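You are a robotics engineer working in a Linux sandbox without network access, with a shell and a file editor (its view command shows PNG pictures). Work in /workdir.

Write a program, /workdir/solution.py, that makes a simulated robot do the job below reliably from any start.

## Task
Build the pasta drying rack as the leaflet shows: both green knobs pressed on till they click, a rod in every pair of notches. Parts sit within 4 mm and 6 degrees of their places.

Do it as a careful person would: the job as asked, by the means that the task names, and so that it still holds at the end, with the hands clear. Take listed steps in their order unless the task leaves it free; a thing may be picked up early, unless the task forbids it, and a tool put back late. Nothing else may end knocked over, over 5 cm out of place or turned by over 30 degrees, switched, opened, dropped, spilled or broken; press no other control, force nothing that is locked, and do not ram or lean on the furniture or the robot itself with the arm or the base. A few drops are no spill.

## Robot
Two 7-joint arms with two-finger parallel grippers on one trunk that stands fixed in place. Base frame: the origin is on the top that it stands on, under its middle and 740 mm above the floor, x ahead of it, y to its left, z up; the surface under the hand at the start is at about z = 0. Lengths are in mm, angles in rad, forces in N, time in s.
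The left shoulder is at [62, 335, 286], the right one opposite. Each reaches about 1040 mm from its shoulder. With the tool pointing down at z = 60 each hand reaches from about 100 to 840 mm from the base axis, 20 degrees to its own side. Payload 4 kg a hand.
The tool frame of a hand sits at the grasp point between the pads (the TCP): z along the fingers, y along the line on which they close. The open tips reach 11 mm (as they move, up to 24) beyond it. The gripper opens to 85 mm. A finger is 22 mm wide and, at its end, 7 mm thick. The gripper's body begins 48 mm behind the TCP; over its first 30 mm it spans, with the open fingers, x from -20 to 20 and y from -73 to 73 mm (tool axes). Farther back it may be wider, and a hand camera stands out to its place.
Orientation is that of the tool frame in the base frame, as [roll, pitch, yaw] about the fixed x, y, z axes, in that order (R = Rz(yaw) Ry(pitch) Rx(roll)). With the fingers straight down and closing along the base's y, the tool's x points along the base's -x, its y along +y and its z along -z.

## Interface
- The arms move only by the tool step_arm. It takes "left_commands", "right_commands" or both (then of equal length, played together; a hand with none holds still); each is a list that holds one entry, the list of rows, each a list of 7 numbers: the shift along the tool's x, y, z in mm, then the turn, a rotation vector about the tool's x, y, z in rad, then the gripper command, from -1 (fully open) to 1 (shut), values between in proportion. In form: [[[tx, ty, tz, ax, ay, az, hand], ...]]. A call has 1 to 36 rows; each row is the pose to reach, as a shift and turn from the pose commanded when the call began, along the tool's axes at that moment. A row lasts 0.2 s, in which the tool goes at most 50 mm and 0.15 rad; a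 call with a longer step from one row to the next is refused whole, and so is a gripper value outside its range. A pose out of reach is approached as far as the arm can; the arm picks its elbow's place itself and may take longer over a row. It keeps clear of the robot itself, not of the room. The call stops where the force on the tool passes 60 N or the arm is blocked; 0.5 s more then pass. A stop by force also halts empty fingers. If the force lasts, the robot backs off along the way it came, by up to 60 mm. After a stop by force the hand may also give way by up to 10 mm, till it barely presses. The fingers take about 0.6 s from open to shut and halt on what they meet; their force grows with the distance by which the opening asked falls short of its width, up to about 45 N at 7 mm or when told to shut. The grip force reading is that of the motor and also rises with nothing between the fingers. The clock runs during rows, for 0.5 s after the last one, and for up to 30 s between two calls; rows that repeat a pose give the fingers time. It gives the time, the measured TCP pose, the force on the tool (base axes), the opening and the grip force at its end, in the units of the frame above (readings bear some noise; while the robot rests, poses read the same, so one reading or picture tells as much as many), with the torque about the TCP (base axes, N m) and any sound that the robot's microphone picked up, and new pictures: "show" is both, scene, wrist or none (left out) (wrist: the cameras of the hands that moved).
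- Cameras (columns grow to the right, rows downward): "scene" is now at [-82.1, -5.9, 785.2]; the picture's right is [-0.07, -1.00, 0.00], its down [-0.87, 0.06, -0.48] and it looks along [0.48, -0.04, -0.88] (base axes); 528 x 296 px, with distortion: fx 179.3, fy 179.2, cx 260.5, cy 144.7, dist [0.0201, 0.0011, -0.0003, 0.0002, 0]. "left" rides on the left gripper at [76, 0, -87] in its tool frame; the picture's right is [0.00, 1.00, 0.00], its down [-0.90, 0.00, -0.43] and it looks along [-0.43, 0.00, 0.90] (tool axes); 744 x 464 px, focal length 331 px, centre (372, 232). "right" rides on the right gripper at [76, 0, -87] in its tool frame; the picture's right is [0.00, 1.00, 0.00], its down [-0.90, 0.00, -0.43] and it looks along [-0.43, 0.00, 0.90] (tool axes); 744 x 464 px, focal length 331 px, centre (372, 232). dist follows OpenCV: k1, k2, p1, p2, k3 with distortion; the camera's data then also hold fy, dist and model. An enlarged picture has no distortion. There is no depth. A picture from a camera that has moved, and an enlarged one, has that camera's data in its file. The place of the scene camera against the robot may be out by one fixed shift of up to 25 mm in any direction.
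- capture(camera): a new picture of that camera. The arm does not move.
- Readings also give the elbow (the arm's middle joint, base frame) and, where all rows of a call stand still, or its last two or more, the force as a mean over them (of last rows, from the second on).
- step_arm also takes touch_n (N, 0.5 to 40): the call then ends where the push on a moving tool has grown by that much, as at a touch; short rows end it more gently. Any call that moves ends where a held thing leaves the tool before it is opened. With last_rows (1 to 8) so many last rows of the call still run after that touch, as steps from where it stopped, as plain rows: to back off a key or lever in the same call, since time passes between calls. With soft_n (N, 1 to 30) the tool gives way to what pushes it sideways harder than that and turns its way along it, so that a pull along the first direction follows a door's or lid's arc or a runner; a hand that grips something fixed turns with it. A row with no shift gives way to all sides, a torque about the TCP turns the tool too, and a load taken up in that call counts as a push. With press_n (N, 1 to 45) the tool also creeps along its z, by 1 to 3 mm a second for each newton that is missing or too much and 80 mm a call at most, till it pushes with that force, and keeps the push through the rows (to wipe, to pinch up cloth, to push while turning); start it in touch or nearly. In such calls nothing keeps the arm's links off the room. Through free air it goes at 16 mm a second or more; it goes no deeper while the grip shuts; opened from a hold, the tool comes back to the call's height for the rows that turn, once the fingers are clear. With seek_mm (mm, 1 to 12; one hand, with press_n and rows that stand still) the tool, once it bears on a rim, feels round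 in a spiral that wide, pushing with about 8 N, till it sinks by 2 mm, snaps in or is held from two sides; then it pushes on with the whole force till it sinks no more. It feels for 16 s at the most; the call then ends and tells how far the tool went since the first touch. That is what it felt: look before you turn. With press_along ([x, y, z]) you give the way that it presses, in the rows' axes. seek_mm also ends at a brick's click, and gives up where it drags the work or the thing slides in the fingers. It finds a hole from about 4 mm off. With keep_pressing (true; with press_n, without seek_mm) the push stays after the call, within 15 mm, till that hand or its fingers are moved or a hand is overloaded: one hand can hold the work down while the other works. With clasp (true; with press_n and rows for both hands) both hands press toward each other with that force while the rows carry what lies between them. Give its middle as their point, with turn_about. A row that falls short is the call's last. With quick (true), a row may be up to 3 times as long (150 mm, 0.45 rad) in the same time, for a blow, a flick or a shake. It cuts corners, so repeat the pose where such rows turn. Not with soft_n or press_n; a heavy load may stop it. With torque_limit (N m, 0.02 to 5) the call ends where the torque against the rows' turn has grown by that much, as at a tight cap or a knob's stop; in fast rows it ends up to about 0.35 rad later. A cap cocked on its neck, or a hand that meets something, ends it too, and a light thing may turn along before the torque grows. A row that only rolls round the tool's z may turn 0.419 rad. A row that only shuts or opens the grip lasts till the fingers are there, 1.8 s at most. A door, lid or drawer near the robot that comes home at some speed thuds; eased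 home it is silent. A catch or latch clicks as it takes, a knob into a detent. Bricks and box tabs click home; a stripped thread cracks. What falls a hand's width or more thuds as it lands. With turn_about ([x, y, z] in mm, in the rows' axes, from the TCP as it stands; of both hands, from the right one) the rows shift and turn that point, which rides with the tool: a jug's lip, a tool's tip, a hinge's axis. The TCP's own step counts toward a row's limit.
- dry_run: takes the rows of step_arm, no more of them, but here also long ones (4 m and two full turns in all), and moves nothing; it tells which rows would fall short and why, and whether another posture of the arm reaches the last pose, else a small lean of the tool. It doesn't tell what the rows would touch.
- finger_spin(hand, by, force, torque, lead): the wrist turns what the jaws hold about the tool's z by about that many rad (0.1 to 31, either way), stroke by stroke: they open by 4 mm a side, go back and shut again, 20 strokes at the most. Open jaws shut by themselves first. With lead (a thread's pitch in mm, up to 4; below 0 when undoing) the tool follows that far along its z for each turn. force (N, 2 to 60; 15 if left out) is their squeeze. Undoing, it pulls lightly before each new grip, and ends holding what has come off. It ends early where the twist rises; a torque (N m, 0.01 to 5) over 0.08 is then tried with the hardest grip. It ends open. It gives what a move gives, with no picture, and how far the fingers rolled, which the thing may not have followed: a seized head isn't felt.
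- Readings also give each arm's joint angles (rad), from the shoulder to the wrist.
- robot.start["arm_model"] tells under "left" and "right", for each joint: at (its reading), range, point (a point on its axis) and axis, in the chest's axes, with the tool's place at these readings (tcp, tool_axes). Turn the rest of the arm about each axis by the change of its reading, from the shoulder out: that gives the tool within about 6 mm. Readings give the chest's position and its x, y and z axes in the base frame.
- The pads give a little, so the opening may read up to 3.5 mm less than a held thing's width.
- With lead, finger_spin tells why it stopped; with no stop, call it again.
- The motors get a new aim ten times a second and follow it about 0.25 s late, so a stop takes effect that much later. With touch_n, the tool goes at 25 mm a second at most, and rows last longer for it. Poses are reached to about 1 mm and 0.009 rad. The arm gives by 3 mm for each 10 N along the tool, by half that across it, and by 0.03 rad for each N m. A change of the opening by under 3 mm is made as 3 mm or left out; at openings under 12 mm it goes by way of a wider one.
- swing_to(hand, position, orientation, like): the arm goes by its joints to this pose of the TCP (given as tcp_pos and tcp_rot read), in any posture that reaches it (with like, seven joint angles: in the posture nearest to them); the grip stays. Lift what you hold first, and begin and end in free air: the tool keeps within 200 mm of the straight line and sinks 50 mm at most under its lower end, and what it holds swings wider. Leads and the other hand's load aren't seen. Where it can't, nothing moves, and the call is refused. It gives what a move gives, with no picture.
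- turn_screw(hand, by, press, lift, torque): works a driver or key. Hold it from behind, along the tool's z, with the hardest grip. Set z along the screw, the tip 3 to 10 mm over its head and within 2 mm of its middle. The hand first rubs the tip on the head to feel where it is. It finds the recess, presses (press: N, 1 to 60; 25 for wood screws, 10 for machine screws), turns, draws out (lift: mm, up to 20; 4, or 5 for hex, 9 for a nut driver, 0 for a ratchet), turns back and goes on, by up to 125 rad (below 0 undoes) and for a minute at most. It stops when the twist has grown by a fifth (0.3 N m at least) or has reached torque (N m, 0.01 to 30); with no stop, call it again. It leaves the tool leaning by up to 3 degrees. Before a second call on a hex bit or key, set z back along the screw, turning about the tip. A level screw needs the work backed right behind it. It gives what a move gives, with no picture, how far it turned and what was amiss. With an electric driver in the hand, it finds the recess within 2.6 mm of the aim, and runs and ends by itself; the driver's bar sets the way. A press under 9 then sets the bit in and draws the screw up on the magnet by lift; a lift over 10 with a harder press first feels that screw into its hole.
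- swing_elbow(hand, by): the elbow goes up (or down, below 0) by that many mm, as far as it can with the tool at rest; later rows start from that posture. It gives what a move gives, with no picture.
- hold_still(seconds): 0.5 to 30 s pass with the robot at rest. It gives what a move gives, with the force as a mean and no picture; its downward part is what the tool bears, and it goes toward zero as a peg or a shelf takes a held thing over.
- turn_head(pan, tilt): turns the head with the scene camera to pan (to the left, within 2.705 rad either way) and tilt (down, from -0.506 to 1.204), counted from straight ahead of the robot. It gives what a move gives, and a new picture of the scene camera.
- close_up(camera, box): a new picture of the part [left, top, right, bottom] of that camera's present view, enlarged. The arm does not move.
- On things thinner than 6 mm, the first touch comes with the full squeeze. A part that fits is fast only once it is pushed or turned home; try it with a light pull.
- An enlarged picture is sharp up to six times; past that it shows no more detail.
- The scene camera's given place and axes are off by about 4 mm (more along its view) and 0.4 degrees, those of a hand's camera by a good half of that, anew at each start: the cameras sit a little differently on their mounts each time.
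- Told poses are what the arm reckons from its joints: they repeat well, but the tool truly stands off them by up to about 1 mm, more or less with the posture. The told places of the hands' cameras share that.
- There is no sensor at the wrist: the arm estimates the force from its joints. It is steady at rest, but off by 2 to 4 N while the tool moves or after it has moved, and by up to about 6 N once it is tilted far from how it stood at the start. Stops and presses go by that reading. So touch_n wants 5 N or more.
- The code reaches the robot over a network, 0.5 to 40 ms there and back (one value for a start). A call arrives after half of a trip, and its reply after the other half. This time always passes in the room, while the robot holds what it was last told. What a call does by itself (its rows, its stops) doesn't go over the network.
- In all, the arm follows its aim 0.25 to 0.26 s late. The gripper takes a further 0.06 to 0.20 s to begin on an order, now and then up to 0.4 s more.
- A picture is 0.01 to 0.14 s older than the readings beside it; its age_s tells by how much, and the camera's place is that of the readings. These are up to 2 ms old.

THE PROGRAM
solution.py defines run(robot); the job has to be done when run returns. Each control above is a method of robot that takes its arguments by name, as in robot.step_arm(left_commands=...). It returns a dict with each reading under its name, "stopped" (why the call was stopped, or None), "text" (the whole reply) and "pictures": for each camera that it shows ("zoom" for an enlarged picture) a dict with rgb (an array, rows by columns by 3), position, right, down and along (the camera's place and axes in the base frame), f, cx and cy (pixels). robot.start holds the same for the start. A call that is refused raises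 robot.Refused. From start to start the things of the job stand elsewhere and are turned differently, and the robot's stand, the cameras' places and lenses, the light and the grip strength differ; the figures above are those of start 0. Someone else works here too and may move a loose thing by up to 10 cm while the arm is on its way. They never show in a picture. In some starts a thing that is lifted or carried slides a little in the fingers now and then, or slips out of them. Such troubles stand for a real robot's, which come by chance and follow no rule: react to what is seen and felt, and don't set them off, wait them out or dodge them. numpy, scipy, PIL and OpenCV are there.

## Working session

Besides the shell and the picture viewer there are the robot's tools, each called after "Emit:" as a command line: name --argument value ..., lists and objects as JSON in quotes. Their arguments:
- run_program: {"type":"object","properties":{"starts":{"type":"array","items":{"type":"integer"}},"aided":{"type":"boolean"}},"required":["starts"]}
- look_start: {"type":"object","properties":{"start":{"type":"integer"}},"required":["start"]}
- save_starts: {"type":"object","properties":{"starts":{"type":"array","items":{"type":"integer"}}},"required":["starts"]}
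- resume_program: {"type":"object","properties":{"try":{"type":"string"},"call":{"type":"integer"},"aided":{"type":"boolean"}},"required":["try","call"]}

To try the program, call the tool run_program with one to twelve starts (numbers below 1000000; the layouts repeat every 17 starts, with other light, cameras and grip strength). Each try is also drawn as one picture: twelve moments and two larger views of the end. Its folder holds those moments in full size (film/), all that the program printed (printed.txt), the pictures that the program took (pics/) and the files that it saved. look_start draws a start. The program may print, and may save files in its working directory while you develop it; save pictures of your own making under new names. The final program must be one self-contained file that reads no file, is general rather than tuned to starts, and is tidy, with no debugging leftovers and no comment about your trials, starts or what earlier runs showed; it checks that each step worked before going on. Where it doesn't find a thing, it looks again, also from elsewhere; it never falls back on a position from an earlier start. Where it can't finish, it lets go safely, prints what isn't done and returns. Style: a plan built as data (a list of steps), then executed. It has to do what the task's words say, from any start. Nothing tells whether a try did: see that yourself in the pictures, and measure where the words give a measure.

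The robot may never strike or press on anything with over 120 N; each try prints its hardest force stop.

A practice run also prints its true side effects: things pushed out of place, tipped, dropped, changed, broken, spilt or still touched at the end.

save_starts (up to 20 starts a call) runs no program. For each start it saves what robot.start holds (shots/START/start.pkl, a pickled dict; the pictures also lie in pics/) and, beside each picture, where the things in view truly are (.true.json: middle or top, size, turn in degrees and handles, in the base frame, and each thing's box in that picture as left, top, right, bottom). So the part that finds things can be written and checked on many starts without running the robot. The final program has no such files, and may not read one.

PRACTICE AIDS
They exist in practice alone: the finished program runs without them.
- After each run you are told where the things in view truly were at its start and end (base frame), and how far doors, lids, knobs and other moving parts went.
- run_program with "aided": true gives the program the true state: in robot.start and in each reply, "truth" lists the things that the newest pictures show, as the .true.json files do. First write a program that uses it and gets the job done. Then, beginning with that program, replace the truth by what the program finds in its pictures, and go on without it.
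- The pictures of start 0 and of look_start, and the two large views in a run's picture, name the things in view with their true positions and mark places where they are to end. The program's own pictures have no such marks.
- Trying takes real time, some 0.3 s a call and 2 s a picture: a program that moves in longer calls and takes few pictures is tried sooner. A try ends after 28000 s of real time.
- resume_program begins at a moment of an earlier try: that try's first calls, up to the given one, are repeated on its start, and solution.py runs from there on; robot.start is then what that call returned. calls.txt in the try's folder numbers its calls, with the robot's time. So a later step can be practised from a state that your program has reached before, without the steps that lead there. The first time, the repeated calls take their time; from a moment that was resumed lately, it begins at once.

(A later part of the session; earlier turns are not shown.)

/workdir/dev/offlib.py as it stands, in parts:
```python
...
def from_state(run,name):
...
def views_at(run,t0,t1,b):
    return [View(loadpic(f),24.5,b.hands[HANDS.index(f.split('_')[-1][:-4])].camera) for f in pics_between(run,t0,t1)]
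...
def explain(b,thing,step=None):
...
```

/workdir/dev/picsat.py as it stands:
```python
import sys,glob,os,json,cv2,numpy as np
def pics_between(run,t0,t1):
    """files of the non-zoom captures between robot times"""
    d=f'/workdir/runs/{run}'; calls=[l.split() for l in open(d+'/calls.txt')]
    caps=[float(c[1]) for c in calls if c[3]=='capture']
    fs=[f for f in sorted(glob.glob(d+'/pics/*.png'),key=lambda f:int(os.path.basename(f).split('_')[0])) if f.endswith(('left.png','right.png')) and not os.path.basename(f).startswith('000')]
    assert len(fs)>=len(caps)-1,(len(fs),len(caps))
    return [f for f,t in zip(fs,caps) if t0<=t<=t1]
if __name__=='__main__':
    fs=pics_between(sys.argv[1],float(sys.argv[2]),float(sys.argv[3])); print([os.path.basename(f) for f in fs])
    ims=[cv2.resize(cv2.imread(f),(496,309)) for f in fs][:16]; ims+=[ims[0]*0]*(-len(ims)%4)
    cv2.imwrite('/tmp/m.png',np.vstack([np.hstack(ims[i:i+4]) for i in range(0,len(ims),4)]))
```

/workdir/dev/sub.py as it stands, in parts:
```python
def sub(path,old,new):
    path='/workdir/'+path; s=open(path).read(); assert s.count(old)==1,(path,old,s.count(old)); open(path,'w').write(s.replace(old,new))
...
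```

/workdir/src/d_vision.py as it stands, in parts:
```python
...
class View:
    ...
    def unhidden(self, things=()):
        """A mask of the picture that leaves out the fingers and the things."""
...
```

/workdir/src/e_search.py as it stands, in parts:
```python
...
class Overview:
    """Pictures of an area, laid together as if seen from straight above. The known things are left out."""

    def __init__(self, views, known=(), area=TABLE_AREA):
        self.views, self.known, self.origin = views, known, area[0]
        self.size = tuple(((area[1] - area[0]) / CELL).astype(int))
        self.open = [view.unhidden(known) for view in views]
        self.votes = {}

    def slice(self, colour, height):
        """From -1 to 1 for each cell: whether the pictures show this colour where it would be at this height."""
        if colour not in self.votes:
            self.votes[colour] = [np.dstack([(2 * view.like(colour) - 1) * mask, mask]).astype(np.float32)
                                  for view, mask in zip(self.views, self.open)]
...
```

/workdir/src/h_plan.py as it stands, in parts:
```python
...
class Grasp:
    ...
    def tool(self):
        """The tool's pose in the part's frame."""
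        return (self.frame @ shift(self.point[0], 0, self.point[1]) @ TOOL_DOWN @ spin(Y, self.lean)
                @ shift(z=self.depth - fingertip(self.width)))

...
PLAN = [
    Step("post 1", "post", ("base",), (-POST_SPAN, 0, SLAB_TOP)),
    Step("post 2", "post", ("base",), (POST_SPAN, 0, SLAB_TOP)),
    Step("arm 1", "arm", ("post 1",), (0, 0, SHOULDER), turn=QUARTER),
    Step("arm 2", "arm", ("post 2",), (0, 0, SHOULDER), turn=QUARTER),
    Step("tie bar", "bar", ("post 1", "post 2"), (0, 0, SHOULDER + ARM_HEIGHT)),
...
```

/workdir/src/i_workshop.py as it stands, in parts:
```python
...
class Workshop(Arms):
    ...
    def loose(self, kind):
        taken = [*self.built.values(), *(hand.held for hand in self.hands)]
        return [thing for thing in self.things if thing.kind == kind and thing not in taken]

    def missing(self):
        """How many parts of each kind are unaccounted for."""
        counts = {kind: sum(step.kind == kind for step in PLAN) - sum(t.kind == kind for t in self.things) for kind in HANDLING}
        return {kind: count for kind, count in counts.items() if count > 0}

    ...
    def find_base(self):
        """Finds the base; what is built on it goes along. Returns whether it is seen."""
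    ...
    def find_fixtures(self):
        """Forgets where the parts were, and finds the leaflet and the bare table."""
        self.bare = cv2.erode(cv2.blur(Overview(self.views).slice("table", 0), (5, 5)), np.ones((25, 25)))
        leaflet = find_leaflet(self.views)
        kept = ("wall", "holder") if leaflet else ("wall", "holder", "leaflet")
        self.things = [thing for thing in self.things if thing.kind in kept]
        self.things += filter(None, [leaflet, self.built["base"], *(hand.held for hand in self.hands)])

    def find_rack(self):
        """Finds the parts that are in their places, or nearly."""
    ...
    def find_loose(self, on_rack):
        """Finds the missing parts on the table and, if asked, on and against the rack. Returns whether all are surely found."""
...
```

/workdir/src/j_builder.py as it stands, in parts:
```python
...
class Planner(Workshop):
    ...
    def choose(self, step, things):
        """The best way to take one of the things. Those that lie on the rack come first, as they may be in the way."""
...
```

```bash
cd /workdir && cat /tmp/q3.py; echo ----; cat dev/offlib.py; echo ----; cat dev/build.py; echo ---; cat dev/drops.py; echo ---; cat dev/resurvey.py; echo; cat dev/sub.py; cat dev/lg.sh
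```

```text
__name__='x'
exec(open('/workdir/dev/offlib.py').read())
run='026_start98'
b=from_state(run,'state_0790.pkl')
for h in b.hands: h.held=None
b.views=[v for v in views_at(run,791,862,b) if v.tool[2,3]>330]
b.find_base(); b.find_fixtures(); b.find_rack(); known=b.around()
rack=Overview(b.views,known,b.built["base"].middle[:2]+[[-300],[300]])
P=np.array([[398,-2,40.]])
for v,m in zip(b.views,rack.open):
    px=v.project(P)[0]
    if v.inside(px): print(v.tool[:3,3].round(),px.round(),'open',m[int(px[1]),int(px[0])],'sees',v.sees(P,known),'green',v.like('green')[int(px[1]),int(px[0])].round(2))
for h in (20,30,40,50): s=rack.slice('green',h); c=((P[0,:2]-rack.origin)/CELL).astype(int); print(h,s[c[1]-1:c[1]+2,c[0]-1:c[0]+2].round(2).tolist())
for s in resting(rack,{'knob':1},HIGH_FLOORS,0.8): print(Thing('knob',s.fit.pose).middle.round(),showfit(s.fit))
----
# offline: survey -> things, cached
exec(open('/workdir/dev/lib.py').read())
def DEBUG(*a): pass
class Mock:
    Refused=RuntimeError
def builder_for(n,cache=True):
    d=glob.glob(f'/workdir/runs/01[567]_start{n}')[0]
    out,start=pickle.load(open(d+'/survey.pkl','rb'))
    r=Mock(); r.start=pickle.load(open(f'/workdir/shots/{n}/start.pkl','rb'))
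    b=Builder(r)
    H={h.name:h for h in b.hands}
    for name,p,w,tb,q,oq in out: b.views.append(View(p,w,H[name].camera))
    f=f'/workdir/dev/cache_{n}.pkl'
    if cache and os.path.exists(f):
        things,cams=pickle.load(open(f,'rb'))
        b.things=[Thing(k,p) for k,p in things]; b.built={'base':[t for t in b.things if t.kind=='base'][0]}
        for h,c in zip(b.hands,cams): h.camera.correction=c
    else:
        assert b.find_base(); b.find_fixtures(); b.find_rack(); b.find_loose(False)
        pickle.dump(([(t.kind,t.pose) for t in b.things],[h.camera.correction for h in b.hands]),open(f,'wb'))
    return b
def why(b,hand,paths,opening,ignored):
    for p in paths:
        sp=carried(p,hand_spheres(opening)); r={t.kind+str(t.middle.round()):clearance(sp,[t]).round(1).tolist() for t in b.obstacles(*ignored) if clearance(sp,[t]).min()<14}
        print('    room',r,'stands',clearance(sp,[],b.stands).min().round(),'low',lowest(sp).min().round(1),'slack',[hand.arm.solve(p,np.zeros(len(p)))[1].round(2).tolist()],b.postures(hand,p[None])[1])
def advance(b,k):
    for step in PLAN[:k]:
        t=min(b.loose(step.kind),key=lambda t:-t.pose[2,2]); t.pose=step.goal(b.built); b.built[step.name]=t
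def from_state(run,name):
    s=pickle.load(open(f'/workdir/runs/{run}/{name}','rb')); n=int(run.split('start')[1])%17
    r=Mock(); r.start=pickle.load(open(f'/workdir/shots/{n}/start.pkl','rb')); r.start.update(s['readings'])
    b=Builder(r); b.things=[Thing(k,p) for k,p in s['things']]; b.built={k:b.things[i] for k,i in s['built'].items()}
    for h,(t,c) in zip(b.hands,s['cams']): h.camera.table,h.camera.correction=t,c
    for h,hs in zip(b.hands,s.get('hands',[])):
        h.opening=hs['opening']
        if hs['held'] is not None: h.held,h.grip,h.grasp=b.things[hs['held']],hs['grip'],Grasp(**hs['grasp']) if isinstance(hs['grasp'],dict) else None
    return b
def put(h,T,q):
    j,ok=h.arm.polish(T[None],np.array([q]),rounds=20); assert ok[0]
    h.readings[h.name+'_joint angles']=j[0].tolist(); h.readings[h.name+'_tcp_pos']=T[:3,3].tolist(); h.readings[h.name+'_tcp_rot']=Rotation.from_matrix(T[:3,:3]).as_euler('xyz').tolist(); h.aim=T
def rpy(p,a): return pose(p,Rotation.from_euler('xyz',a,degrees=True).as_matrix())
def room_parts(b,hand,joints):
    other, things = b.other(hand), b.obstacles(hand.held)
    tools, points, _ = hand.arm.forward(joints)
    load, links = carried(tools, b.load(hand)), link_spheres(points)
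    out={'stands':clearance(load,[],b.stands),'low':lowest(load)-8,'linkstand':clearance(links,[],np.r_[TRUNK,stand_spheres(other)])}
    for t in things:
        for nm,sp in (('load',load),('link',links)):
            c=clearance(sp,[t])
            if c.min()<30: out[nm+' '+t.kind+str(t.middle.round())]=c
    for k,v in out.items(): print('     ',k,v.round(0))
    print('      room',b.room(hand,joints).round(0))
def run_views(run,n0,n1,b):
    """non-zoom hand views between picture numbers"""
    d=f'/workdir/runs/{run}'; vs=[]
    for f in sorted(glob.glob(d+'/pics/*.json')):
        n,name=os.path.basename(f)[:-5].split('_')
        if name in HANDS and n0<=int(n)<=n1: vs.append(View(loadpic(f[:-5]+'.png'),24.5,b.hands[HANDS.index(name)].camera))
    return vs
from picsat import pics_between
def views_at(run,t0,t1,b):
    return [View(loadpic(f),24.5,b.hands[HANDS.index(f.split('_')[-1][:-4])].camera) for f in pics_between(run,t0,t1)]
def set_bare(b): b.bare=cv2.erode(cv2.blur(Overview(b.views).slice("table", 0), (5, 5)), np.ones((25, 25)))
_bf=builder_for
def builder_for(n,cache=True):
    b=_bf(n,cache); set_bare(b); return b
def last_state(run,t):
    fs=sorted(glob.glob(f'/workdir/runs/{run}/state_*.pkl')); return [os.path.basename(f) for f in fs if int(f[-8:-4])<=t][-1]
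def state(run,t):
    b=from_state(run,last_state(run,t))
    n=int(run.split('start')[1])%17; b.bare=_bf(n).views and None
    o=_bf(n); set_bare(o); b.bare=o.bare
    return b
def explain(b,thing,step=None):
    print('THING',thing.kind,show(thing.pose),'middle',thing.middle.round(1))
    H=HANDLING[thing.kind]
    for gi,g in enumerate(H.grasps+H.shifts):
        tools=[thing.pose@tw@g.tool for tw in H.symmetries]
        paths=np.array([way_in(t,thing.kind,a) for t in tools for a in (-50,50) if t[2,2]<-0.5 and abs(t[2,1])<0.55])
        if not len(paths): continue
        sp=carried(paths.reshape(-1,4,4),hand_spheres(g.opening))
        rooms={t.kind+str(t.middle.round().astype(int)):clearance(sp,[t]).reshape(len(paths),-1) for t in b.obstacles(thing)}
        rooms['stands']=clearance(sp,[],b.stands).reshape(len(paths),-1)
        rooms['floor']=lowest(sp).reshape(len(paths),-1)-min(thing.bottom,BOARD_TOP)-0.3
        room=np.min([r.min(axis=1) for r in rooms.values()],axis=0); k=room.argmax()
        who=min(rooms,key=lambda n:rooms[n][k].min())
        reach=[float(b.postures(h,paths[room>0.5])[1].min().round(1)) if (room>0.5).any() else None for h in b.hands]
        fitc=[round(b.way_to_fit(h,step,thing,g,inverse(g.tool))[0],1) for h in b.hands] if step and g in H.grasps else ''
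        print(f'  {gi:2d} {np.round(g.point,1)} d{g.depth:.1f} lean {g.lean:.2f} n {len(paths)} room {room[k]:.1f} {who} at {rooms[who][k].argmin()} reach {reach} fit {fitc}')
----
import glob,sys,re
parts=[open(f).read().strip('\n') for f in sorted(glob.glob('/workdir/src/[a-z]_*.py'))]
s='\n\n\n'.join(parts)+'\n'
if 'final' in sys.argv: s=''.join(l for l in s.splitlines(True) if not l.lstrip().startswith('DEBUG('))
else: s+='\n\n'+open('/workdir/dev/debug.py').read()+''.join(open(a).read() for a in sys.argv[1:])
compile(s,'solution.py','exec'); open('/workdir/solution.py','w').write(s); print(len(s.splitlines()),'lines')
---


# practice only: opens the fingers on purpose while carrying
_D={'plan':None,'t0':None,'step':None}
_seize=Builder.seize; _carry=Builder.carry_out; _play=Hand.play; _insert=Builder.insert
def _carry_out(self,step):
    if _D['plan'] is None:
        seed=int(abs(sum(self.hands[0].readings['arm_model']['left']['at'])+sum(self.hands[1].readings['arm_model']['right']['at']))*1e4+self.hands[0].camera.table.sum()*1e5); r=np.random.default_rng(seed)
        names=[s.name for s in PLAN]
        _D['plan']={names[i]:r.uniform(0.5,_DROP[1]) for i in r.choice(_DROP[2],_DROP[0],replace=False)}
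        _log('DROP plan',_D['plan'])
    _D['step']=step.name; _D['t0']=None
    try: return _carry(self,step)
    finally: _D['t0']=None
def _insert2(self,hand,step):
    _D['t0']=_D['plan'].get(step.name)
    try: return _insert(self,hand,step)
    finally: _D['t0']=None
def _play2(self,rows,aim,**options):
    if self.held and _D['t0'] is not None and not options:
        if len(rows)*0.2>_D['t0']:
            k=int(_D['t0']/0.2); _D['t0']=None; del _D['plan'][_D['step']]
            rows=[list(r) for r in rows[:k+3]]; rows+=[list(rows[-1]) for _ in range(k+3-len(rows))]
            for r in rows[k:]: r[6]=1-2*(self.width+8)/85
            _play(self,rows,None); self.aim=self.pose; _log('DROPPED',_D['step'],_show(self.pose))
            _play(self,[self.row(self.aim)]*4,self.aim)
            return 'left the tool'
        _D['t0']-=len(rows)*0.2
    return _play(self,rows,aim,**options)
Builder.carry_out=_carry_out; Builder.insert=_insert2; Hand.play=_play2
_DROP=[3,4.5,list(range(13))]
_CUT[:]=[12,2600]
---
exec(open('/workdir/dev/offlib.py').read())
import re,ast
SIGHTS=[]
def DEBUG(tag,*a):
    if tag=='sight': SIGHTS.append(a)
for run in sys.argv[1:]:
    lines=open(f'/workdir/runs/{run}/log.txt').read().splitlines()
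    ev=[(float(l[1:7]),l[9:]) for l in lines if l[9:].startswith(('TROUBLE','things'))]
    for (t0,a),(t1,c) in zip(ev,ev[1:]):
        if not(a.startswith('TROUBLE') and c.startswith('things')): continue
        b=from_state(run,f'state_{int(t0):04d}.pkl')
        if any(h.held for h in b.hands): 
            for h in b.hands: h.held=None
        b.views=views_at(run,t0+1,t1+0.3,b)
        b.views=[v for v in b.views if v.tool[2,3]>330]
        c0=time.process_time(); SIGHTS.clear()
        ok=b.find_base(); b.find_fixtures(); b.find_rack(); want=b.missing(); c1=time.process_time(); n0=len(b.things); sure=b.find_loose(True)
        old=ast.literal_eval(c[7:c.index(' missing')])
        print(run,t0,a[8:50],len(b.views),'views',f'cpu {c1-c0:.0f}+{time.process_time()-c1:.0f}','sure',sure,'missing',b.missing(),flush=True)
        new=[t for t in b.things[n0:] if t.kind!='holder']
        for th,f,m in SIGHTS:
            isold=any(k==th.kind and np.linalg.norm(th.middle-p)<12 for k,p in old)
            if (th in new)!=isold or (th not in new and m>1.1): print('      ','NEW' if th in new else 'rej','old' if isold else '---',th.kind,th.middle.round(),'axis',th.axis.round(2),f'sup {f.support:.2f} fill {f.fill:.2f} ev {f.evidence:.0f} merit {m:.2f}')
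        for k,p in old:
            if k in HANDLING and not any(t.kind==k and np.linalg.norm(t.middle-p)<12 for t in b.things): print('       old only',k,p)

def sub(path,old,new):
    path='/workdir/'+path; s=open(path).read(); assert s.count(old)==1,(path,old,s.count(old)); open(path,'w').write(s.replace(old,new))
def between(path,start,end,new):
    path='/workdir/'+path; s=open(path).read(); a=s.index(start); b=s.index(end,a) if end else len(s); open(path,'w').write(s[:a]+new+s[b:])
#!/bin/bash
# lg.sh run from to : log lines between robot times
awk -v a=${2:-0} -v b=${3:-99999} '{t=substr($0,2,6)+0; if(t>=a&&t<=b) print}' /workdir/runs/$1/log.txt | grep -v " sight \| again \|fit leaflet\|] things" | sed -e 's/ \+/ /g' -e 's/\[ /[/g' -e 's/ \]/]/g' -e 's/stopped in row . (\(left\|right\) hand): the force on the tool changed by as much as was asked.*/touch/' -e 's/spread \[[^]]*\]//' | cut -c1-${4:-230}
```

```bash
cd /workdir && cp -r src src_bak_026 && python3 - <<'E'
exec(open('dev/sub.py').read())
sub('src/e_search.py','''    """Pictures of an area, laid together as if seen from straight above. The known things are left out."""
''','''    """Pictures of an area, laid together as if seen from straight above.

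    The known things are left out, all but the base, on which a part may lie.
    """
''')
sub('src/e_search.py','[view.unhidden(known) for view in views]','[view.unhidden([thing for thing in known if thing.kind != "base"]) for view in views]')
E
cat dev/lib.py | head -40; export OMP_NUM_THREADS=1; python3 /tmp/q3.py
```

```text
import glob, pickle, time, sys, json, os
for _f in sorted(glob.glob('/workdir/src/[a-y]_*.py')): exec(compile(open(_f).read(),_f,'exec'))
np.set_printoptions(precision=3,suppress=True,linewidth=200)
sys.path.insert(0,'/workdir/dev')
from mont import mont
def overlay(view,things,others=(),gain=1.0):
    im=np.clip(view.image[:,:,::-1]*gain,0,255).astype('u1').copy()
    for t in things:
      for tr in trace(view,t.shape,t.pose,[o for o in others if o is not t]):
        for p,o in zip(tr.pixels,tr.outline): cv2.circle(im,(int(p[0]*16),int(p[1]*16)),14,(0,255,0) if o else (255,255,0),-1,shift=4)
    return im
def show(T): return f'{np.round(T[:3,3],2)} rpy{np.round(np.degrees(Rotation.from_matrix(T[:3,:3]).as_euler("xyz")),2)}'
def showfit(f): return f'{show(f.pose)} sup {f.support:.2f} ev {f.evidence:.0f} fill {f.fill:.2f} len {f.length:.0f}'
def loadpic(path):
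    p=json.load(open(path[:-4]+'.json')); p['rgb']=cv2.imread(path)[:,:,::-1].copy(); return p
def survey_views(n):
    d=glob.glob(f'/workdir/runs/01[567]_start{n}')[0]
    out,start=pickle.load(open(d+'/survey.pkl','rb')); vs=[]; cams={}
    for name,p,w,tb,q,oq in out:
        v=View(p,w,cams.setdefault(name,Camera(tb))); v.name=name; vs.append(v)
    return vs,[cams['left'],cams['right']]
KIND={'marble rack base':'base','rack post':'post','notched arm':'arm','tie bar':'bar','drying rod':'rod','green knob':'knob','drying rack leaflet':'leaflet'}
def truth(n):
    return [(KIND[t['name']],np.array(t['centre']),t.get('yaw'),t.get('tilt')) for t in json.load(open(f'/workdir/shots/{n}/pics/000_scene.true.json'))['things'] if t['name'] in KIND]
def DEBUG(*a): pass
_PICS={}
def record(run,n):
    """name, kind, prior pose, fitted pose, views, others of a debug record."""
    d=f'/workdir/runs/{run}'
    if run not in _PICS: _PICS[run]=[(f[:-5]+'.png',json.load(open(f))) for f in sorted(glob.glob(d+'/pics/*.json')) if 'true' not in f]
    name,kind,p0,p1,slim,others=pickle.load(open(f'{d}/o{n:03d}.pkl','rb')); views=[]
    for s in slim:
        if 'file' in s: f=s['file']
        else: f=[f for f,j in _PICS[run] if np.allclose(j['position'],s['told'][:3,3],atol=0.01) and abs(j['f']-s['focal'])<0.01 and abs(j['cx']-0.5-s['centre'][0])<0.01 and abs(j['cy']-0.5-s['centre'][1])<0.01 and np.allclose(j['right'],s['told'][:3,0],atol=2e-4)][0]
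        v=View(loadpic(f),s.get('width',24.5),Camera(*s['source'])); v.table=s['table']; v.load=[Thing(k,p) for k,p in s['load']]; v.file=f; views.append(v)
    return name,kind,p0,p1,views,[Thing(k,p) for k,p in others]
[339. -37. 480.] [340.  95.] open 1 sees [ True] green 1.0
[350. -26. 480.] [339. 135.] open 1 sees [ True] green 1.0
[337. -37. 480.] [339.  95.] open 1 sees [ True] green 1.0
[358. -54. 481.] [411. 110.] open 1 sees [ True] green 1.0
[399. -91. 370.] [371.  62.] open 1 sees [ True] green 1.0
[ 249. -131.  380.] [223. 162.] open 0 sees [False] green 0.0
[ 399. -330.  380.] [114. 142.] open 0 sees [False] green 0.0
[ 410. -350.  370.] [378. 352.] open 1 sees [ True] green 1.0
[ 300. -560.  380.] [322. 427.] open 0 sees [False] green 0.0
[301. 560. 381.] [421. 426.] open 0 sees [False] green 0.0
[412. 350. 370.] [365. 352.] open 1 sees [ True] green 1.0
[403. 331. 380.] [630. 143.] open 1 sees [ True] green 1.0
[253. 131. 381.] [519. 165.] open 0 sees [False] green 0.0
[403.  91. 370.] [376.  58.] open 1 sees [ True] green 1.0
20 [[0.7200000286102295, 0.800000011920929, 0.7400000095367432], [0.6899999976158142, 0.7699999809265137, 0.7400000095367432], [0.7200000286102295, 0.7200000286102295, 0.6499999761581421]]
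30 [[0.9599999785423279, 0.9700000286102295, 0.9700000286102295], [0.9599999785423279, 0.9700000286102295, 0.9700000286102295], [0.9599999785423279, 0.9700000286102295, 0.9700000286102295]]
40 [[0.9700000286102295, 0.9700000286102295, 0.9700000286102295], [0.9599999785423279, 0.9700000286102295, 0.9700000286102295], [0.9599999785423279, 0.9700000286102295, 0.9700000286102295]]
50 [[0.5400000214576721, 0.6899999976158142, 0.8700000047683716], [0.6200000047683716, 0.9300000071525574, 0.9300000071525574], [0.699999988079071, 0.9399999976158142, 0.9399999976158142]]
[401.  -2.  32.] [401.45  -2.44  19.18] rpy[0.   0.   0.83] sup 0.61 ev 107 fill 0.78 len 315
[ 352. -146.  268.] [ 352.31 -146.5   254.63] rpy[-0.   -0.    0.81] sup 0.68 ev 23 fill 0.47 len 46
[453.  52. 266.] [452.5   51.57 253.27] rpy[-0.    0.   -2.85] sup 0.34 ev -67 fill 0.01 len 381
[354. -50. 268.] [354.27 -50.09 255.13] rpy[-0.    0.   -1.64] sup 0.17 ev -150 fill 0.00 len 304
[349.  53. 266.] [349.11  53.45 253.  ] rpy[ 0.   -0.    3.76] sup 0.31 ev -69 fill 0.00 len 317
[398.  -7.  35.] [385.38  -3.42  32.89] rpy[  0.    81.36 -18.02] sup 0.36 ev -64 fill 0.48 len 420
[398.  -7.  37.] [389.68 -16.55  35.04] rpy[-0.   81.36 49.86] sup 0.55 ev 82 fill 0.64 len 414
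[401.  -2.  34.] [399.98 -15.04  32.49] rpy[-0.   81.36 87.26] sup 0.60 ev 109 fill 0.61 len 400
[402.  -0.  35.] [406.63 -12.41  33.35] rpy[  0.    81.36 109.  ] sup 0.67 ev 170 fill 0.63 len 420
[399.  -2.  36.] [409.52  -9.64  33.86] rpy[ -0.    81.36 141.7 ] sup 0.65 ev 159 fill 0.61 len 413
[405.  -3.  37.] [417.31  -1.81  35.06] rpy[   0.     81.36 -175.17] sup 0.51 ev 51 fill 0.58 len 419
[399.  -8.  36.] [409.45  -0.45  33.75] rpy[   0.     81.36 -144.06] sup 0.40 ev -22 fill 0.47 len 420
[405.  -3.  34.] [409.44   8.72  32.05] rpy[  -0.     81.36 -108.92] sup 0.51 ev 49 fill 0.45 len 415
[400.  -2.  33.] [394.62   9.94  31.42] rpy[ -0.    81.36 -64.61] sup 0.82 ev 264 fill 0.74 len 411
[400.  -2.  33.] [394.42   9.82  31.44] rpy[  0.    81.36 -63.68] sup 0.82 ev 272 fill 0.74 len 411
[ 345. -146.  267.] [ 332.4  -147.78  265.45] rpy[ 0.   81.36  9.45] sup 0.33 ev -57 fill 0.05 len 230
[ 348. -150.  268.] [ 336.83 -155.88  266.04] rpy[-0.   81.36 24.76] sup 0.36 ev -27 fill 0.12 len 247
[ 354. -145.  266.] [ 347.36 -156.52  264.54] rpy[ 0.   81.36 59.57] sup 0.46 ev 26 fill 0.10 len 156
[ 345. -142.  264.] [ 346.35 -154.77  262.52] rpy[ 0.   81.36 94.75] sup 0.33 ev -35 fill 0.06 len 163
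[ 350. -144.  266.] [ 355.54 -156.04  264.3 ] rpy[  0.    81.36 115.42] sup 0.41 ev -9 fill 0.12 len 186
[ 347. -138.  266.] [ 359.75 -136.97  263.93] rpy[   0.     81.36 -176.33] sup 0.21 ev -108 fill 0.08 len 222
[ 353. -144.  264.] [ 361.72 -133.82  262.02] rpy[  -0.     81.36 -131.09] sup 0.41 ev -17 fill 0.04 len 137
[ 352. -146.  265.] [ 358.46 -135.21  262.64] rpy[   0.     81.36 -122.12] sup 0.46 ev 3 fill 0.14 len 136
[ 348. -143.  266.] [ 345.38 -130.29  263.76] rpy[  0.    81.36 -80.09] sup 0.31 ev -43 fill 0.05 len 159
[ 352. -144.  267.] [ 341.49 -136.65  265.32] rpy[ -0.    81.36 -33.68] sup 0.41 ev -11 fill 0.13 len 231
[459.  56. 265.] [446.69  54.44 262.66] rpy[-0.   81.36  5.42] sup 0.32 ev -89 fill 0.00 len 414
[458.  55. 266.] [448.5   46.14 264.25] rpy[-0.   81.36 40.93] sup 0.26 ev -130 fill 0.00 len 396
[461.  55. 265.] [456.64  42.58 263.38] rpy[-0.   81.36 68.35] sup 0.32 ev -96 fill 0.00 len 392
[454.  48. 267.] [454.34  34.89 265.45] rpy[ 0.   81.36 92.54] sup 0.28 ev -124 fill 0.01 len 386
[461.  50. 264.] [471.41  42.39 261.72] rpy[  0.    81.36 145.27] sup 0.33 ev -69 fill 0.00 len 378
[457.  54. 268.] [470.23  54.88 266.21] rpy[   0.     81.36 -173.9 ] sup 0.34 ev -78 fill 0.00 len 393
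[459.  56. 264.] [470.48  61.99 262.14] rpy[  -0.     81.36 -154.28] sup 0.35 ev -63 fill 0.00 len 388
[460.  51. 266.] [464.42  62.97 264.12] rpy[  -0.     81.36 -112.2 ] sup 0.28 ev -124 fill 0.00 len 389
[456.  56. 266.] [451.64  68.21 264.42] rpy[  0.    81.36 -67.99] sup 0.28 ev -109 fill 0.00 len 386
[459.  52. 265.] [447.46  58.58 263.36] rpy[  0.    81.36 -29.43] sup 0.34 ev -64 fill 0.00 len 384
[ 511. -190.  266.] [ 497.81 -189.72  263.62] rpy[ 0.   81.36 -3.2 ] sup 0.70 ev 21 fill 0.00 len 47
[ 509. -191.  265.] [ 498.45 -198.25  263.5 ] rpy[-0.   81.36 37.04] sup 0.30 ev -26 fill 0.00 len 56
[ 516. -192.  266.] [ 513.09 -205.    263.83] rpy[-0.   81.36 76.84] sup 0.71 ev 17 fill 0.00 len 35
[ 512. -189.  266.] [ 515.14 -201.81  263.97] rpy[ -0.    81.36 106.03] sup 0.41 ev -3 fill 0.00 len 45
[ 514. -192.  266.] [ 523.24 -200.58  263.66] rpy[ -0.    81.36 138.26] sup 0.58 ev 9 fill 0.00 len 39
[ 512. -185.  266.] [ 524.91 -183.87  264.54] rpy[  -0.     81.36 -174.4 ] sup 0.39 ev -4 fill 0.00 len 48
[ 513. -190.  266.] [ 522.71 -180.92  263.91] rpy[  -0.     81.36 -136.08] sup 0.60 ev 11 fill 0.00 len 42
[ 510. -189.  266.] [ 510.95 -176.43  264.07] rpy[  0.    81.36 -94.99] sup 0.44 ev -1 fill 0.00 len 52
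[ 513. -193.  265.] [ 509.87 -180.95  263.46] rpy[ -0.    81.36 -74.32] sup 0.40 ev -4 fill 0.00 len 41
[ 513. -188.  266.] [ 502.49 -180.34  264.15] rpy[  0.    81.36 -37.33] sup 0.35 ev -7 fill 0.00 len 41
[402.  -2.  38.] [401.59  -2.48  50.98] rpy[-180.      0.      1.63] sup 0.50 ev 41 fill 0.69 len 363
[ 350. -145.  267.] [ 349.51 -145.24  280.  ] rpy[180.   0.   0.] sup 0.00 ev 0 fill 0.00 len 0
[455.  54. 268.] [455.01  54.2  281.1 ] rpy[-180.      0.      0.37] sup 0.31 ev -82 fill 0.00 len 363
[351. -48. 266.] [351.42 -48.18 279.36] rpy[180.     0.    -2.77] sup 0.21 ev -180 fill 0.00 len 279
[350.  56. 268.] [349.99  55.84 280.71] rpy[180.    -0.    -4.09] sup 0.32 ev -98 fill 0.00 len 276
```

```bash
cd /workdir && cat > /tmp/q4.py <<'E'
__name__='x'
exec(open('/workdir/dev/offlib.py').read())
run='026_start98'
b=from_state(run,'state_0790.pkl')
for h in b.hands: h.held=None
b.views=[v for v in views_at(run,791,862,b) if v.tool[2,3]>330]
b.find_base(); b.find_fixtures(); b.find_rack(); print(list(b.built), b.missing())
print(b.find_loose(True), b.missing())
for k in b.loose('knob'):
    explain(b,k,PLAN[6])
c=b.choose(PLAN[6],b.loose('knob')); print(c.cost,c.hand.name,c.grasp,c.rest)
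E
export OMP_NUM_THREADS=1; python3 /tmp/q4.py
```

```text
['base', 'post 1', 'post 2', 'arm 1', 'arm 2', 'tie bar', 'knob 1'] {'knob': 1, 'rod': 6}
True {}
THING knob [394.42   9.82  31.44] rpy[  0.    81.36 -63.68] middle [400.1  -1.7  33.4]
   3 [-2.6 18. ] d7.0 lean -0.61 n 10 room -19.3 arm[ 351 -145  235] at 6 reach [None, None] fit 
   4 [0 3] d4.5 lean -2.18 n 10 room -26.5 post[352  64 147] at 5 reach [None, None] fit 
   5 [ 0.  19.5] d7.0 lean -1.42 n 10 room -20.3 bar[352 -40 254] at 6 reach [None, None] fit 
   6 [ 0.  19.5] d5.2 lean -1.12 n 10 room -7.7 arm[353  64 236] at 2 reach [None, None] fit 
   7 [ 0.  19.5] d5.2 lean -1.72 n 10 room -33.2 arm[353  64 236] at 2 reach [None, None] fit 
   8 [ 0.  19.5] d3.4 lean -2.02 n 10 room -7.0 post[352  64 147] at 4 reach [None, None] fit 
   9 [ 0.  19.5] d7.0 lean 1.42 n 10 room -15.7 arm[353  64 236] at 0 reach [None, None] fit 
  10 [ 0.  19.5] d5.2 lean 1.12 n 10 room -0.1 arm[ 351 -145  235] at 2 reach [None, None] fit 
  11 [ 0.  19.5] d5.2 lean 1.72 n 10 room -16.4 bar[352 -40 254] at 6 reach [None, None] fit 
  12 [ 0.  19.5] d3.4 lean 2.02 n 10 room -32.0 arm[353  64 236] at 6 reach [None, None] fit 
  13 [0 0] d3.0 lean 0.00 n 14 room -1.4 base[352 -40  26] at 5 reach [None, None] fit 
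  14 [0 0] d3.0 lean 0.00 n 14 room -5.5 bar[352 -40 254] at 6 reach [None, None] fit Traceback (most recent call last):
  File "/tmp/q4.py", line 11, in <module>
    c=b.choose(PLAN[6],b.loose('knob')); print(c.cost,c.hand.name,c.grasp,c.rest)
  File "/workdir/src/j_builder.py", line 145, in choose
    raise Trouble(f"no {step.kind} is seen that can be taken to its seat")
x.Trouble: no knob is seen that can be taken to its seat
```

```bash
cd /workdir && for s in 101 92 94; do echo == $s; grep -n "TROUBLE\|DROPPED" runs/026_start$s/log.txt | cut -c1-200; tail -2 runs/026_start$s/log.txt | cut -c1-200; done
```

```text
== 101
35:[ 195.6] DROPPED post 2 [442.4 395.6 292.1] rpy[177.9  -1.6 -43.4]
36:[ 197.3] TROUBLE Trouble('the part has slipped out') ['_carry_out:2308', 'carry_out:2159', '_insert2:2312', 'insert:2079', 'sight:2055', 'travel:1398']
81:[ 394.1] TROUBLE Trouble('the fingers met something') ['_carry_out:2308', 'carry_out:2152', 'seize:1995']
111:[ 517.8] DROPPED arm 1 [303.6 449.  267.6] rpy[174.5  12.   22.6]
112:[ 519.5] TROUBLE Trouble('the part has slipped out') ['_carry_out:2308', 'carry_out:2159', '_insert2:2312', 'insert:2079', 'sight:2055', 'travel:1398']
165:[ 741.9] TROUBLE Trouble('no arm is seen that can be taken to its seat') ['_carry_out:2308', 'carry_out:2150', 'approach:1980', 'choose:1924', 'choose:1925']
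188:[ 809.7] TROUBLE Trouble('no arm is seen that can be taken to its seat') ['_carry_out:2308', 'carry_out:2150', 'approach:1980', 'choose:1925']
211:[ 905.2] TROUBLE Trouble('no arm is seen that can be taken to its seat') ['_carry_out:2308', 'carry_out:2150', 'approach:1980', 'choose:1925']
234:[1002.9] TROUBLE Trouble('no arm is seen that can be taken to its seat') ['_carry_out:2308', 'carry_out:2150', 'approach:1980', 'choose:1925']
280:[1230.1] TROUBLE Trouble('the part has slipped out') ['_carry_out:2308', 'carry_out:2159', '_insert2:2312', 'insert:2079', 'sight:2055', 'travel:1398']
369:[1536.0] DROPPED rod 2 [389.6 266.6 452.3] rpy[-177.     0.9  -19. ]
370:[1537.7] TROUBLE Trouble('the part has slipped out') ['_carry_out:2308', 'carry_out:2159', '_insert2:2312', 'insert:2079', 'sight:2055', 'travel:1398']
408:[1667.4] TROUBLE Trouble('the part has slipped out') ['_carry_out:2308', 'carry_out:2155', 'move:1092']
472:[1901.6] TROUBLE Trouble('the part has slipped out') ['_carry_out:2308', 'carry_out:2159', '_insert2:2312', 'insert:2079', 'sight:2055', 'travel:1398']
[2079.5] things [('wall', [1095, 0, 750]), ('holder', [453, 525, 17]), ('holder', [446, 600, 17]), ('leaflet', [609, 220, 138]), ('base', [293, 245, 26]), ('post', [188, 236, 148]), ('post', [398, 256
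[2095.2] END cpu 573.235285297
== 92
29:[ 169.3] DROPPED post 1 [410.7  24.9 273. ] rpy[-180.     0.2  -91.5]
30:[ 170.9] TROUBLE Trouble('a move was stopped') ['_carry_out:2308', 'carry_out:2159', '_insert2:2312', 'insert:2079', 'sight:2055', 'travel:1398']
159:[ 603.5] TROUBLE Trouble("the knob doesn't go in") ['_carry_out:2308', 'carry_out:2159', '_insert2:2312', 'insert:2093']
221:[ 843.2] DROPPED rod 2 [363.3 -28.6 374.9] rpy[179.   -0.2 179. ]
222:[ 845.0] TROUBLE Trouble('the part has slipped out') ['_carry_out:2308', 'carry_out:2159', '_insert2:2312', 'insert:2079', 'sight:2055', 'travel:1398']
280:[1122.2] TROUBLE Trouble("the rod wasn't caught") ['_carry_out:2308', 'carry_out:2152', 'seize:2002']
307:[1252.4] DROPPED rod 4 [ 487.3 -186.1  302.5] rpy[-179.7   -0.4  130.2]
308:[1254.1] TROUBLE Trouble('the part has slipped out') ['_carry_out:2308', 'carry_out:2159', '_insert2:2312', 'insert:2079', 'sight:2055', 'travel:1398']
[1575.4] things [('wall', [1095, 0, 750]), ('holder', [427, 367, 17]), ('holder', [426, 442, 17]), ('leaflet', [610, 20, 138]), ('base', [306, 28, 26]), ('post', [410, 25, 147]), ('post', [201, 31, 14
[1592.4] END cpu 272.465145546
== 94
49:[ 256.5] DROPPED arm 1 [157.5 -69.4 333.2] rpy[-179.9    0.8   94.9]
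50:[ 258.2] TROUBLE Trouble('the part has slipped out') ['_carry_out:2308', 'carry_out:2159', '_insert2:2312', 'insert:2079', 'sight:2055', 'travel:1398']
127:[ 636.9] TROUBLE Trouble('the part has slipped out') ['_carry_out:2308', 'carry_out:2159', '_insert2:2312', 'insert:2079', 'sight:2055', 'travel:1398']
203:[ 897.6] DROPPED rod 1 [ 211.3 -165.   388.9] rpy[179.9   0.  -14.8]
204:[ 899.3] TROUBLE Trouble('the part has slipped out') ['_carry_out:2308', 'carry_out:2159', '_insert2:2312', 'insert:2079', 'sight:2055', 'travel:1398']
289:[1245.4] TROUBLE Trouble("the rod isn't seen in the fingers") ['_carry_out:2308', 'carry_out:2152', 'seize:2003', 'measure_grip:2033']
314:[1360.6] TROUBLE Trouble("the rod isn't seen in the fingers") ['_carry_out:2308', 'carry_out:2152', 'seize:2003', 'measure_grip:2033']
355:[1535.5] DROPPED rod 5 [ 326.8 -213.3  369.1] rpy[179.3  14.3  -7.6]
356:[1537.3] TROUBLE Trouble('the part has slipped out') ['_carry_out:2308', 'carry_out:2159', '_insert2:2312', 'insert:2079', 'sight:2055', 'travel:1398']
[1792.3] things [('wall', [1095, 0, 750]), ('holder', [455, 350, 17]), ('holder', [455, 424, 17]), ('leaflet', [600, 10, 134]), ('base', [290, 0, 26]), ('post', [185, -9, 147]), ('post', [395, 10, 146
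[1809.3] END cpu 333.899781764
```

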